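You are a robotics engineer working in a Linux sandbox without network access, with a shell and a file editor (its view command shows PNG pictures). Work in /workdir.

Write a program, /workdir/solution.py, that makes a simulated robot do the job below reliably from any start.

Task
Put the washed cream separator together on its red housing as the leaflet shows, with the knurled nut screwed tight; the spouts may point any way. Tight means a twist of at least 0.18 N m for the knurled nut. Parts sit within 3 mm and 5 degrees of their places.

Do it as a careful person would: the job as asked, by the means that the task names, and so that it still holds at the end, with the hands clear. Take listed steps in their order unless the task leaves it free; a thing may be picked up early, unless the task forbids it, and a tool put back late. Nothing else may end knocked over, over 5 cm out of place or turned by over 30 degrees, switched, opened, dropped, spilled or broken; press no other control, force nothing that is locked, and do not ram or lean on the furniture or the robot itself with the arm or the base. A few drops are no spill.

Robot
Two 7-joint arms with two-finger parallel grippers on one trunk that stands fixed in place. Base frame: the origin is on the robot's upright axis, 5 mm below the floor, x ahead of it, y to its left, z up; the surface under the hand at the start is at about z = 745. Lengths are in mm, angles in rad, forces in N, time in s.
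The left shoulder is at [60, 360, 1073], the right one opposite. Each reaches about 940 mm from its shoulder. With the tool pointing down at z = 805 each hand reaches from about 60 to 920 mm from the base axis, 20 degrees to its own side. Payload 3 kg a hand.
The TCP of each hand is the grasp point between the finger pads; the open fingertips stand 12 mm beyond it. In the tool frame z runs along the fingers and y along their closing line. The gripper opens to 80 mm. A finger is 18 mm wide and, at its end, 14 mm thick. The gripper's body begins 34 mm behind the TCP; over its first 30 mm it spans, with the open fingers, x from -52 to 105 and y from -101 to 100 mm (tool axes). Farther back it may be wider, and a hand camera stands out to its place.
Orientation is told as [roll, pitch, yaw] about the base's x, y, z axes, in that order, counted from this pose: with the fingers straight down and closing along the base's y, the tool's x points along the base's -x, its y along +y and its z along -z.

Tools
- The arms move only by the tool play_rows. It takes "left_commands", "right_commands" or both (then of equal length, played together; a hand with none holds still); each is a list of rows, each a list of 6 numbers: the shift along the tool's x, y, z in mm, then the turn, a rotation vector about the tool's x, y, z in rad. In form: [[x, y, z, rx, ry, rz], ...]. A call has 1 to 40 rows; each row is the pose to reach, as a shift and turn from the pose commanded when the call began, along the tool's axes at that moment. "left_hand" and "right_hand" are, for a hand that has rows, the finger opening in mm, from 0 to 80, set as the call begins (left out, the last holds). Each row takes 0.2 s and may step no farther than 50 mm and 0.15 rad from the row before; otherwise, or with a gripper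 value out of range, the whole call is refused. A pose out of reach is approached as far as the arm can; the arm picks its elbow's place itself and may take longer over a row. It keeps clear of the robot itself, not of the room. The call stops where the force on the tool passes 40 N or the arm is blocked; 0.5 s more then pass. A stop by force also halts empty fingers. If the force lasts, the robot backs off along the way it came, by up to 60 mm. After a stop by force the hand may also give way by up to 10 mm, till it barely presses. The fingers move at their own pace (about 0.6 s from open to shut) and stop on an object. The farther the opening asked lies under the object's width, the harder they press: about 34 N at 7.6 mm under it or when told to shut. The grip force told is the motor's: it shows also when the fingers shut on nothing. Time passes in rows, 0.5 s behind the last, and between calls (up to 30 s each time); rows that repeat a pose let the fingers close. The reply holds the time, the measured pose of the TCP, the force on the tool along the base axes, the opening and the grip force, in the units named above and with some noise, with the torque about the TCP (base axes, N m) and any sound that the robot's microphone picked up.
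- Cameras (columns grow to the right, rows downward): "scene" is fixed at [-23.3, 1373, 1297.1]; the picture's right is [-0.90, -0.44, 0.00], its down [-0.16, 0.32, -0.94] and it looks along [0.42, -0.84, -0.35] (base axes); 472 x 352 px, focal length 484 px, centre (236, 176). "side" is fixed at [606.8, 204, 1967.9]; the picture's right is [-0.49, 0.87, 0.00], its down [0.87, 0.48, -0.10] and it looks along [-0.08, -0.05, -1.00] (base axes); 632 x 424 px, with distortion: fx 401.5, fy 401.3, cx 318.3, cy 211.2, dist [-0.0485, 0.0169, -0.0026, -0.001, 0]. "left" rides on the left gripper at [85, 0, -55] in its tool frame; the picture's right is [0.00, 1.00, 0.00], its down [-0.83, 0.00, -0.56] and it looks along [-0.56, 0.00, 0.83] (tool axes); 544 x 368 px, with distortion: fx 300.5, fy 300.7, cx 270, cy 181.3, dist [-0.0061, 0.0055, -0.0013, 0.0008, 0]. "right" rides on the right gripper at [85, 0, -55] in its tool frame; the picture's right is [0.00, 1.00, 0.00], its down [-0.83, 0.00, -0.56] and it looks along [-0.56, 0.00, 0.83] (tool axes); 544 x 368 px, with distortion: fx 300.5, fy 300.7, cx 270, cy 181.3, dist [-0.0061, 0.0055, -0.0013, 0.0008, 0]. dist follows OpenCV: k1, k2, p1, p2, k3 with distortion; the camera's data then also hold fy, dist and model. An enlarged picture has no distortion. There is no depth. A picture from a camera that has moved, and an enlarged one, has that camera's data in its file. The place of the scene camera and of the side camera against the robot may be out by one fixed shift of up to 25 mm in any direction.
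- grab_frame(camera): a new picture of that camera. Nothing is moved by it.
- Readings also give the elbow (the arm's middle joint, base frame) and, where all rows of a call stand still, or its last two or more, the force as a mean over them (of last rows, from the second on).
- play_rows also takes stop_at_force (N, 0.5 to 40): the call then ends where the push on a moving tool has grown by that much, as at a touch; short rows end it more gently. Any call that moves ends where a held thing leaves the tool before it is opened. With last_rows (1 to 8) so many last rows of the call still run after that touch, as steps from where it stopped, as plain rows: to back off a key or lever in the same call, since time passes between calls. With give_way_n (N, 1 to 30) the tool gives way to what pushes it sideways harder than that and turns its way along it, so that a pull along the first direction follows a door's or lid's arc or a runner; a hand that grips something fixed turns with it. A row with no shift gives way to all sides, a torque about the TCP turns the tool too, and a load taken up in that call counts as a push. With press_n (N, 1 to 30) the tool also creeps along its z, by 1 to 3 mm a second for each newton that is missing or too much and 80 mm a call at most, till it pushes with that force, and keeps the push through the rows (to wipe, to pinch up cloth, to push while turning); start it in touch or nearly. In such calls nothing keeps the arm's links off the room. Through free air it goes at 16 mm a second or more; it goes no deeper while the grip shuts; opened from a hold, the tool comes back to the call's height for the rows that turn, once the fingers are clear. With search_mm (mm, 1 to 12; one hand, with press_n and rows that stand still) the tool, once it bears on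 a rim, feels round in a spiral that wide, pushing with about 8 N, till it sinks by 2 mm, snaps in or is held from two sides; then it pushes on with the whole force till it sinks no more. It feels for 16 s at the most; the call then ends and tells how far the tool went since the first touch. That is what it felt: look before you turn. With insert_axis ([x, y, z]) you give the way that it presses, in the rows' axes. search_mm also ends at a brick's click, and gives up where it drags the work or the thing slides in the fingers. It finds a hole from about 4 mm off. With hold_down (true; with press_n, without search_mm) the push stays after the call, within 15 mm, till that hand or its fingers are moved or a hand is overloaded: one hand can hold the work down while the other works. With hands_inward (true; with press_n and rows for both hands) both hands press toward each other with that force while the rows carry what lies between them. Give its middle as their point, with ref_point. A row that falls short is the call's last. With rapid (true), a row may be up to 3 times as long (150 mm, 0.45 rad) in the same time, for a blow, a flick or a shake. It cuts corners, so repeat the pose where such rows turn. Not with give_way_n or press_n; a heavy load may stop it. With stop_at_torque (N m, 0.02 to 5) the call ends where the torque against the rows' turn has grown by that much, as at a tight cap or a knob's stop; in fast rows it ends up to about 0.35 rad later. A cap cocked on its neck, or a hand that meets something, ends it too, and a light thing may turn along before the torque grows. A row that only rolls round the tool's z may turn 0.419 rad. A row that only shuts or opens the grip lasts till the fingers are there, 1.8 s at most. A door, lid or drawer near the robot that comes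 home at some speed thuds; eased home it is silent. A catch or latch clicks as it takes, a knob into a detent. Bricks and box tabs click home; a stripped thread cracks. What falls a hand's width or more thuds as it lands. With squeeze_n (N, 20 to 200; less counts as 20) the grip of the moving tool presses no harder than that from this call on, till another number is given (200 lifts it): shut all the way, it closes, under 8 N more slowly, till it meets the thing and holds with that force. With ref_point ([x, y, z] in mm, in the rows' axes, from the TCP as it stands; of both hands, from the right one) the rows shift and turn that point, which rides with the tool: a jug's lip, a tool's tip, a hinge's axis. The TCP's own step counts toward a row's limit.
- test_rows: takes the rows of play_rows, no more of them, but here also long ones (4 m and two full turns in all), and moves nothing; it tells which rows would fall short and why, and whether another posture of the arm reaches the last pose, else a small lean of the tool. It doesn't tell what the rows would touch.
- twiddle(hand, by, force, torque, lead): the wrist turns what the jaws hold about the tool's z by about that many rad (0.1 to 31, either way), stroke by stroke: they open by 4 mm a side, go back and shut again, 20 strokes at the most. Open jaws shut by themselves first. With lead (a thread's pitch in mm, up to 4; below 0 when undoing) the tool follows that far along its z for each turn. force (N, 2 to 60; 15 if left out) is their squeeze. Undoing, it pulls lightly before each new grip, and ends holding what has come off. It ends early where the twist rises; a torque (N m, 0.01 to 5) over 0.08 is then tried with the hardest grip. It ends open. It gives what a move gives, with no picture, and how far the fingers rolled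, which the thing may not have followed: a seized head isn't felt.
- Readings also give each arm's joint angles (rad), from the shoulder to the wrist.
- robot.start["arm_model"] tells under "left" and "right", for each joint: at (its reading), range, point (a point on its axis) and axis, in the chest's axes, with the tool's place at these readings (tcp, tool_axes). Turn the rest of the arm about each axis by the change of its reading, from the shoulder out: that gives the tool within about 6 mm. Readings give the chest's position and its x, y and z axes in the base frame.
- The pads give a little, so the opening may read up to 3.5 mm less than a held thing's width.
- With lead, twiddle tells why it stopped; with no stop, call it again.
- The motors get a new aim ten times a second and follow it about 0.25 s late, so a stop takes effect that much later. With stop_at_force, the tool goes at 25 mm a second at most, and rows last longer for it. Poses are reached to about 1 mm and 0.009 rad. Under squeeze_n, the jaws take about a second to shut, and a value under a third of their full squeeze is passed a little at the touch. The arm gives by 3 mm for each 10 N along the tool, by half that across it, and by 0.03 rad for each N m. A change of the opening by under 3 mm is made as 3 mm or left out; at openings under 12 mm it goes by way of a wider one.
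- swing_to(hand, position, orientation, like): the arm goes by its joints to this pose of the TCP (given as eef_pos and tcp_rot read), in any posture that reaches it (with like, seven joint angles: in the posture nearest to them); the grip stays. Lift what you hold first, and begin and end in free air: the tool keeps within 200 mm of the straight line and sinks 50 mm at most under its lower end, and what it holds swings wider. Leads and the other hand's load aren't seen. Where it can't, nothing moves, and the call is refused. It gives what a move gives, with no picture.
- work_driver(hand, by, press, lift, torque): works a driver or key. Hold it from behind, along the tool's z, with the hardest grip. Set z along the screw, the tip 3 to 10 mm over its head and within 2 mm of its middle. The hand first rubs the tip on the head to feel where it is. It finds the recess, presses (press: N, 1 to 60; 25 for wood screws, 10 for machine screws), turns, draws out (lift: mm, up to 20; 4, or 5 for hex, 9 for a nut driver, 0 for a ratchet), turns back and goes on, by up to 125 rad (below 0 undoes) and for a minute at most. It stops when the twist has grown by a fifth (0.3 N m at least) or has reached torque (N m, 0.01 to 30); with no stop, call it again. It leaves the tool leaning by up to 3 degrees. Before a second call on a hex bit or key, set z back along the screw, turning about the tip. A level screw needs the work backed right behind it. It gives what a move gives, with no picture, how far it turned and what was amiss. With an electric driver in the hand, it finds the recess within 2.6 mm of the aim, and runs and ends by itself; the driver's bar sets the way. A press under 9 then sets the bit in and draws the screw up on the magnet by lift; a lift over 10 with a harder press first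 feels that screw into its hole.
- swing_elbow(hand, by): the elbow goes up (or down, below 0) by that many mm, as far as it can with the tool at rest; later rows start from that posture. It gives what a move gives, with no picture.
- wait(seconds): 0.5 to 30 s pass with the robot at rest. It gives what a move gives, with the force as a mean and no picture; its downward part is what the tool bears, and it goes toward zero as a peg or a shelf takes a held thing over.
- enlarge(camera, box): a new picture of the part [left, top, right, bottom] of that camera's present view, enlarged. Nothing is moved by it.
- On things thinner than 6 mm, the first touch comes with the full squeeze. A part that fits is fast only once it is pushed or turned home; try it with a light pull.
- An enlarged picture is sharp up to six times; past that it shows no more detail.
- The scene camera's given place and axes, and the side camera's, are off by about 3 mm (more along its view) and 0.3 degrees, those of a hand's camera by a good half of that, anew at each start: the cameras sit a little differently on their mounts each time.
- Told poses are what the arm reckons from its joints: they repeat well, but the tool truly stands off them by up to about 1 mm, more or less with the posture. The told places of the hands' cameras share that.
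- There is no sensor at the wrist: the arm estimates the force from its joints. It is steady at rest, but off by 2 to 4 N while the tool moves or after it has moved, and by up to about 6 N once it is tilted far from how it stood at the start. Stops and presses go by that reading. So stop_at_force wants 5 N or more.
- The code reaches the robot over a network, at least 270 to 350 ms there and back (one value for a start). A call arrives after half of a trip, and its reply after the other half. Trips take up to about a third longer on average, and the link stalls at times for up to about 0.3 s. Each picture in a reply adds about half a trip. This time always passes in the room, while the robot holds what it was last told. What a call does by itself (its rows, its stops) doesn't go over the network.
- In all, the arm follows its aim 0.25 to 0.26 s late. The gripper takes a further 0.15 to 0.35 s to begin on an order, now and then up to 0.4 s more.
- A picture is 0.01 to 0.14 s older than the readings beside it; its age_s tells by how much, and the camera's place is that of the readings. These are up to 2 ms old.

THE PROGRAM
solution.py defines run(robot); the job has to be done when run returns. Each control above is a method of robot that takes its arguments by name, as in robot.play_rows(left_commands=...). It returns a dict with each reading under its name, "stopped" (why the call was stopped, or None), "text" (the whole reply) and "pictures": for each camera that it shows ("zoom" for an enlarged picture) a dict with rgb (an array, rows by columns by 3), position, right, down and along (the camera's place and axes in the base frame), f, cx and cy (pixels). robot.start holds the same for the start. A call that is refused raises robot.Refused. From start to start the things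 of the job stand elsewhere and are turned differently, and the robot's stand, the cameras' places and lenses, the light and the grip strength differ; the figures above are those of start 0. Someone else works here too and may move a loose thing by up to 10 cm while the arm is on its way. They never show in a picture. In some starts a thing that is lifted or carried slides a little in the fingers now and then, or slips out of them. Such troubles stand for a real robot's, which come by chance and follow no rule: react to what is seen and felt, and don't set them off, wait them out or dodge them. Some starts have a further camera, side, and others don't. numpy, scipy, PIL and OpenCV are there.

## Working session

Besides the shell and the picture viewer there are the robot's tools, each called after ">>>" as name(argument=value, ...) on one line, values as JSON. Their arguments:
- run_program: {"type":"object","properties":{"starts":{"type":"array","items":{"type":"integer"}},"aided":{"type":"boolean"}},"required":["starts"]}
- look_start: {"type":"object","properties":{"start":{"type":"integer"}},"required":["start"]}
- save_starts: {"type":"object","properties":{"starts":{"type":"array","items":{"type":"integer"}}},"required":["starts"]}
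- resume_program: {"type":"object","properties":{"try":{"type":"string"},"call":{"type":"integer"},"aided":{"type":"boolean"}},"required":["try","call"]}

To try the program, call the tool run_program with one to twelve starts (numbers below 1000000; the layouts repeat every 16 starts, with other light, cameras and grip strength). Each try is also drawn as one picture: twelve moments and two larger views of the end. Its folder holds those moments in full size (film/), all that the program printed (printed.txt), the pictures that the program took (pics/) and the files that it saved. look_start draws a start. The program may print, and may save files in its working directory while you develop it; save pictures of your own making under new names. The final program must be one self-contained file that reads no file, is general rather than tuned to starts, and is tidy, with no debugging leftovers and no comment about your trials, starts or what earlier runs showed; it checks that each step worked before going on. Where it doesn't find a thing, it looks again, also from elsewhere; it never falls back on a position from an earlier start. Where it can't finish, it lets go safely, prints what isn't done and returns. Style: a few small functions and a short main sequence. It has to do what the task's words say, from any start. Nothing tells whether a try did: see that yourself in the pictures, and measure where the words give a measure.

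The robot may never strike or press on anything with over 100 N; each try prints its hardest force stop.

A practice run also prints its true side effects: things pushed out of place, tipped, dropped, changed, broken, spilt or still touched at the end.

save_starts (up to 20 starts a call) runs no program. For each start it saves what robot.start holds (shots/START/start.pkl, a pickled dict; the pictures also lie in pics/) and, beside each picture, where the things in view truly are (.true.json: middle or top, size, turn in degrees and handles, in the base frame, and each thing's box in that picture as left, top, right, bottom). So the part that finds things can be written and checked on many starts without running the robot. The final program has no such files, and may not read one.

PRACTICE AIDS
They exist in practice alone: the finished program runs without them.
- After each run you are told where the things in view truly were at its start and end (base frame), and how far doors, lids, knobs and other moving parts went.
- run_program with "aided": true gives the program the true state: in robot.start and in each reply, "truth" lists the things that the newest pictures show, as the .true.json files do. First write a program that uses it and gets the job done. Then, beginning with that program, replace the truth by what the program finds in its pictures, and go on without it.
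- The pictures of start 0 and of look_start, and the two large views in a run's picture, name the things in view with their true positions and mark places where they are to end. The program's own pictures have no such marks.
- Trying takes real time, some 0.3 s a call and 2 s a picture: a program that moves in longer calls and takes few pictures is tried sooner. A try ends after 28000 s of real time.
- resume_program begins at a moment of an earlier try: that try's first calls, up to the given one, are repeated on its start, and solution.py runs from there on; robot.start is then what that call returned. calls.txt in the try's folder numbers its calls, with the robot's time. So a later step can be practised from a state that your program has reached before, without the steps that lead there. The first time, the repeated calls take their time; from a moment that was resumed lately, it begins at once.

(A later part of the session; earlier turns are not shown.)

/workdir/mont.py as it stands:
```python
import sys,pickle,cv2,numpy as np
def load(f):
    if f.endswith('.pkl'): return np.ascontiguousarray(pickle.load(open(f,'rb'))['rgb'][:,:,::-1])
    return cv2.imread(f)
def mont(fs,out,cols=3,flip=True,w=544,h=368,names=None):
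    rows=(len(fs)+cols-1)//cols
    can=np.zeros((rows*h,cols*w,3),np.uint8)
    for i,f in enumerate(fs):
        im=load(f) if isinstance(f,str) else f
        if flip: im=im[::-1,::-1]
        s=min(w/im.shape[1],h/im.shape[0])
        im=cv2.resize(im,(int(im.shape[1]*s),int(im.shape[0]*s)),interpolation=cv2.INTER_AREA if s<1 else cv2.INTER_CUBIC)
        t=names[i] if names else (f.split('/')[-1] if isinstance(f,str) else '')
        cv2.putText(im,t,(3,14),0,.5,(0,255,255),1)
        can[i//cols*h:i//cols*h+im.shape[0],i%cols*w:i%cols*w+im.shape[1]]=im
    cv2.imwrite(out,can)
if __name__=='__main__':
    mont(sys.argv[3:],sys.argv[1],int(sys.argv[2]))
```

View /workdir/pics/m2.png

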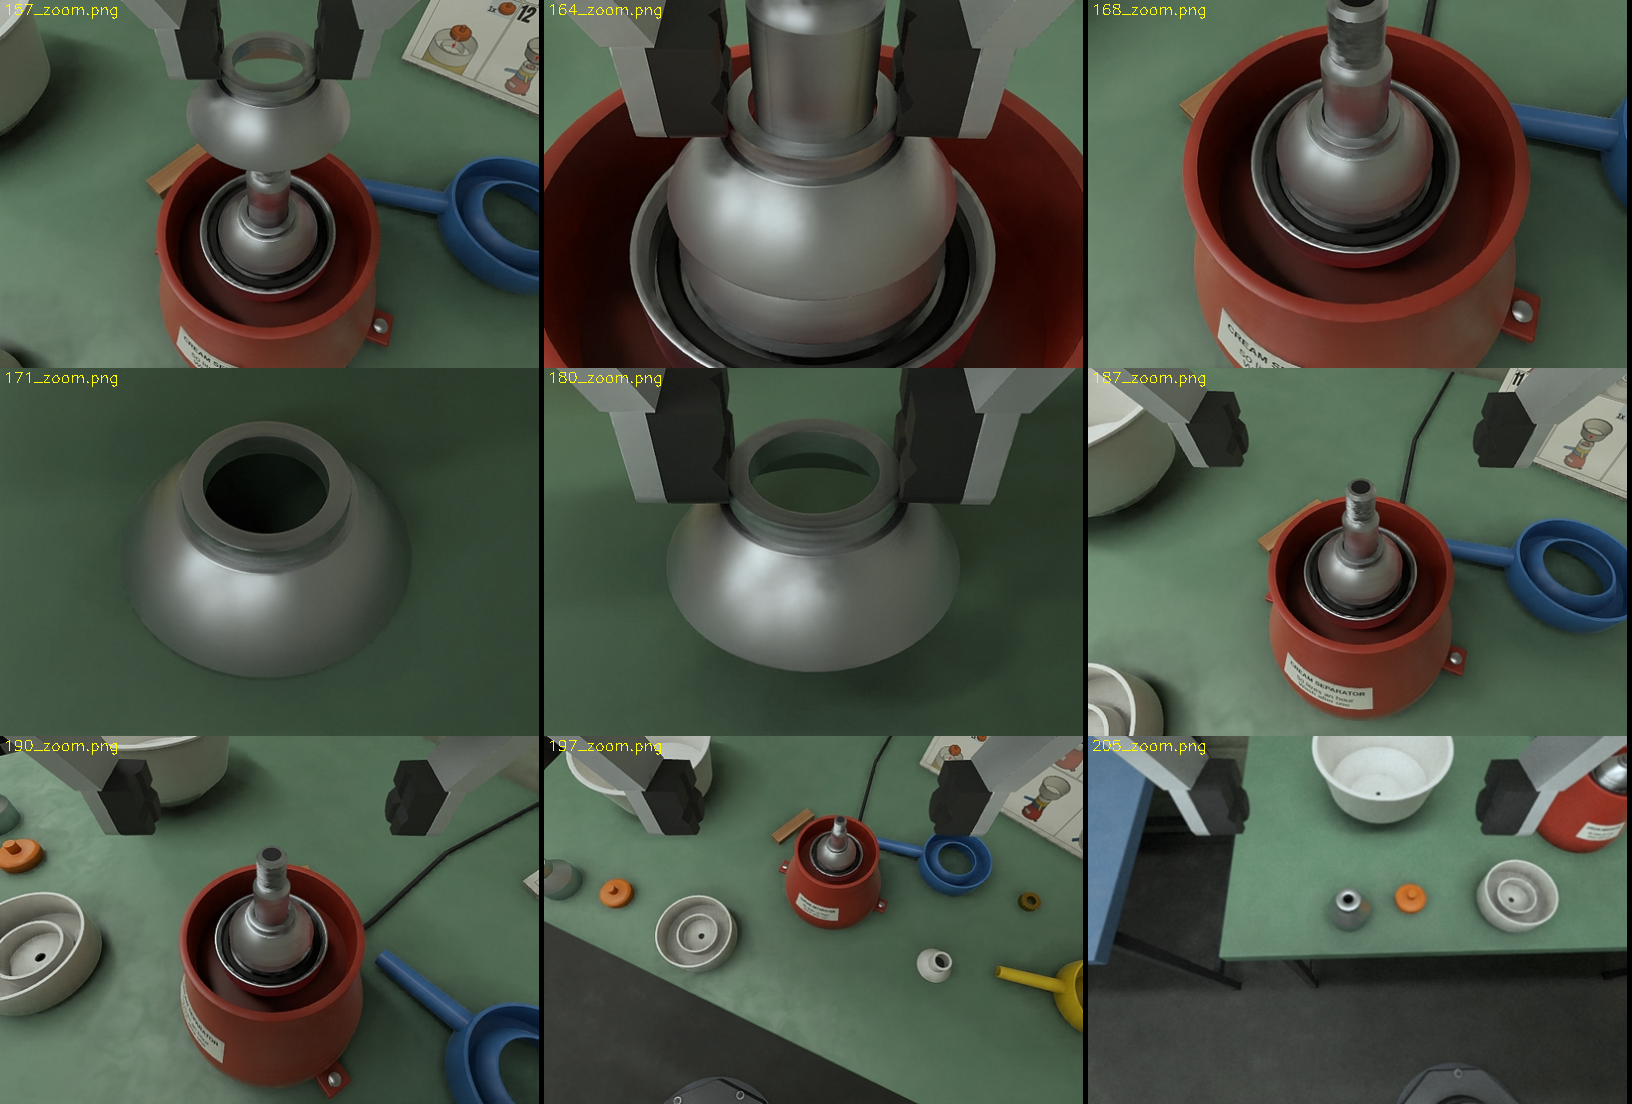

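```bash
cd /workdir && P=runs/063_start524/pics && python mont.py pics/m3.png 4 $P/193_zoom.png $P/207_zoom.png $P/212_zoom.png $P/214_zoom.png $P/221_zoom.png $P/225_zoom.png $P/234_zoom.png $P/237_zoom.png $P/241_zoom.png $P/244_zoom.png $P/248_zoom.png $P/251_zoom.png $P/256_zoom.png $P/260_zoom.png $P/264_zoom.png $P/270_zoom.png
```

```text
(no output)
```

View /workdir/pics/m3.png

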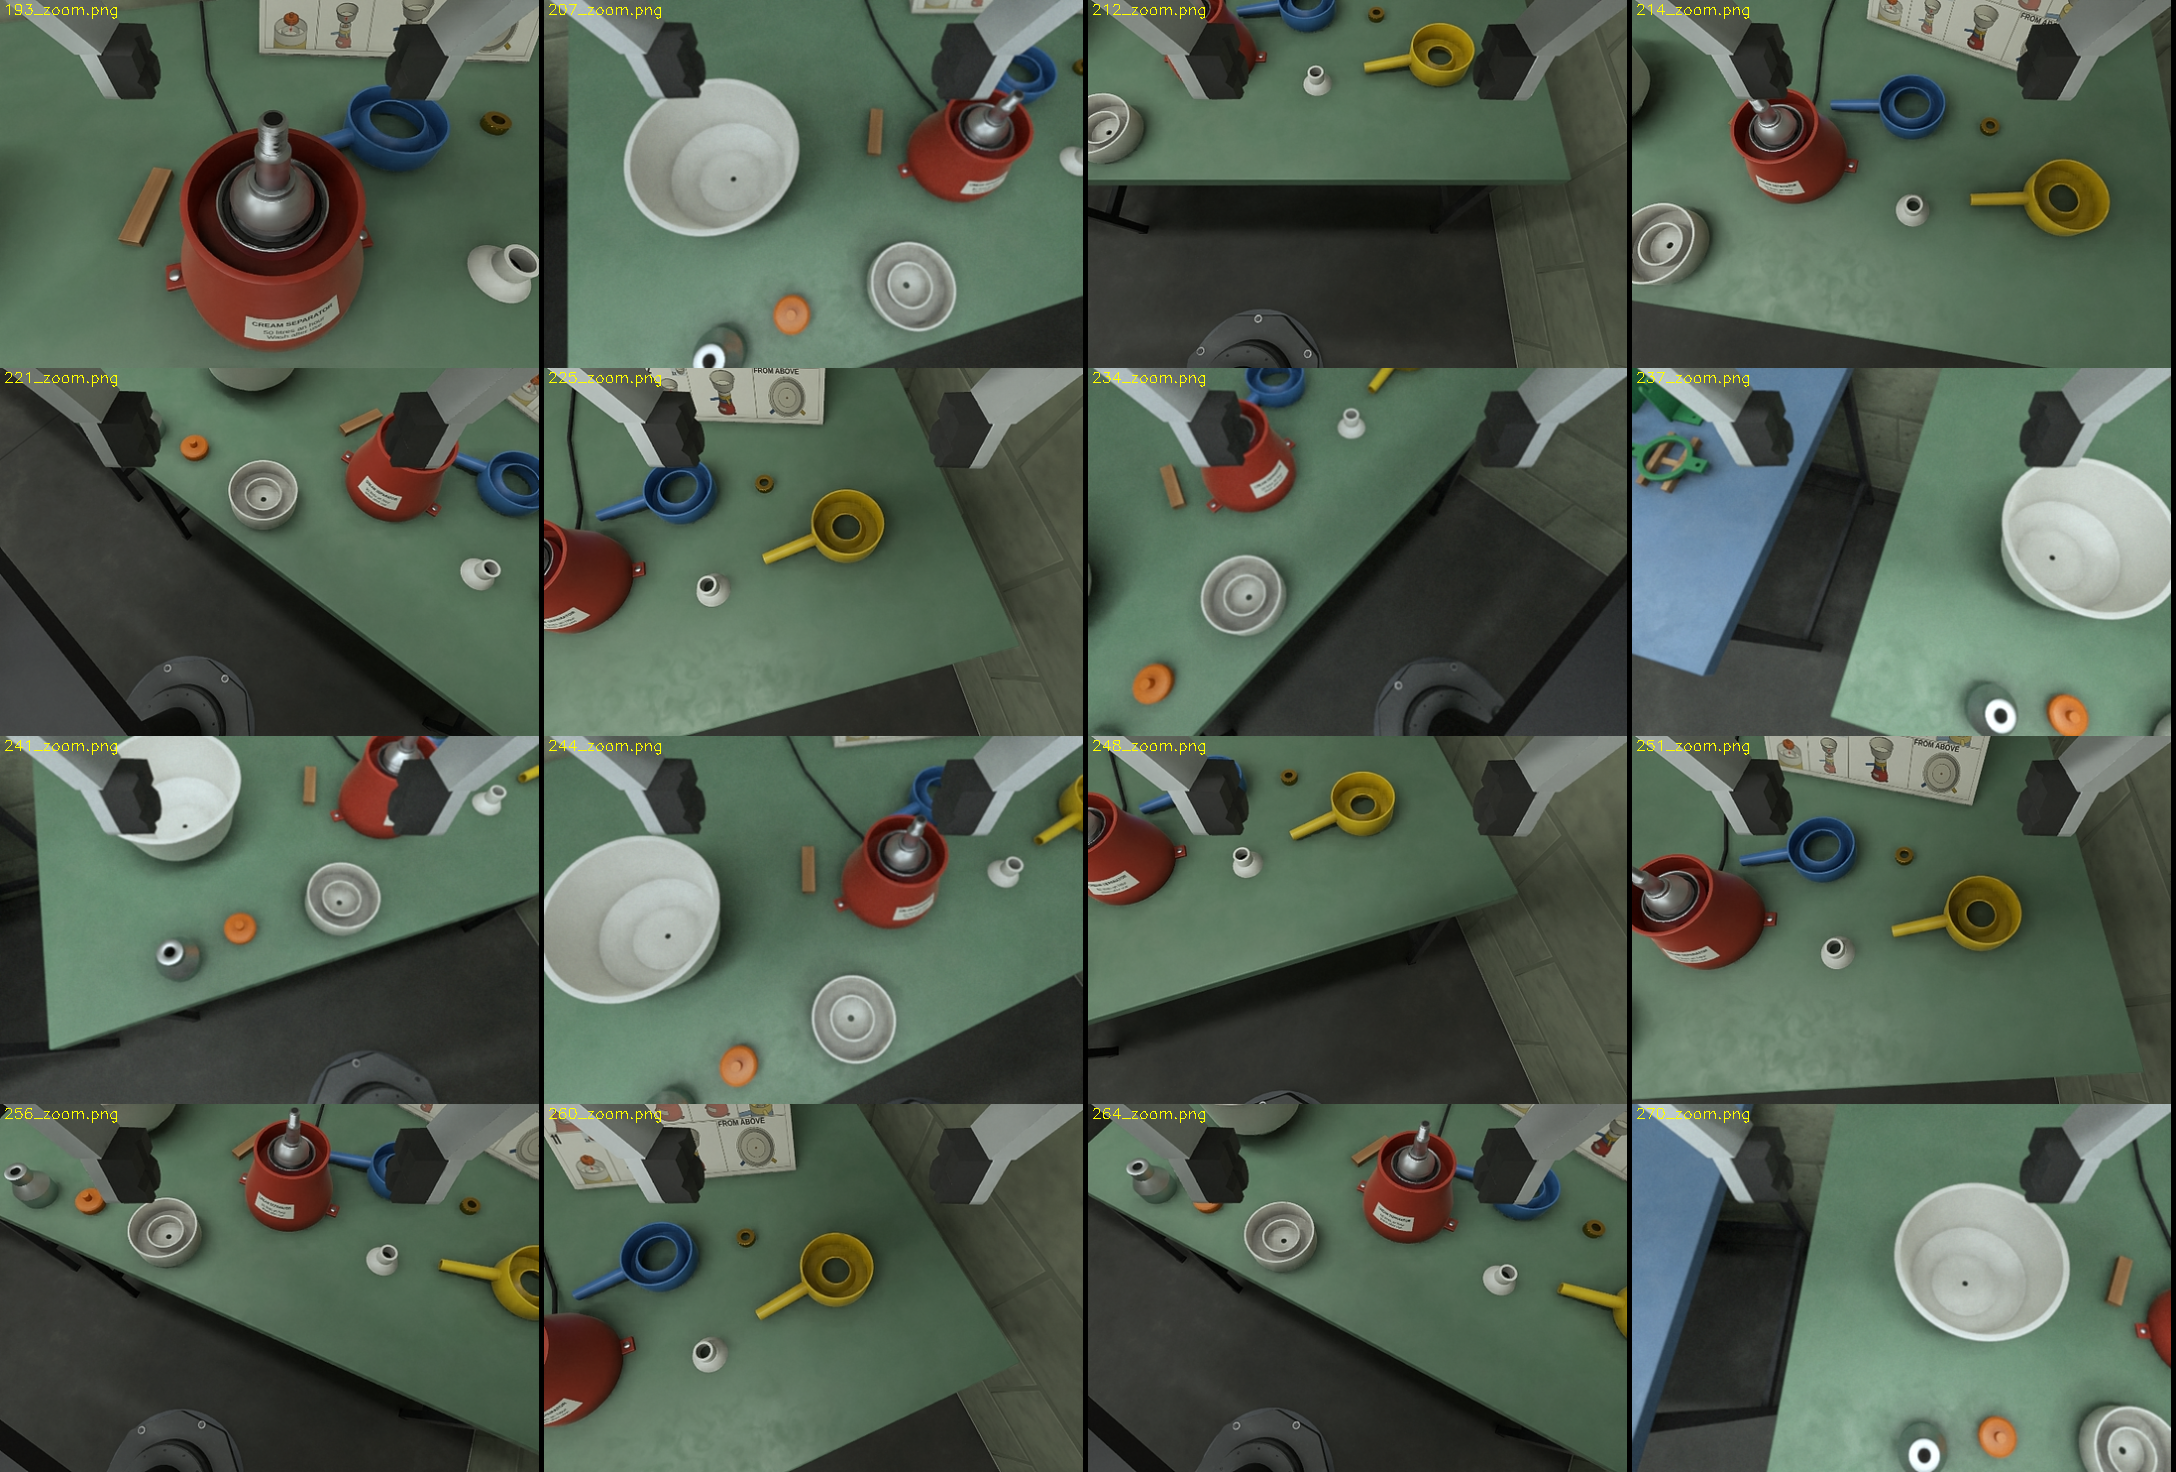

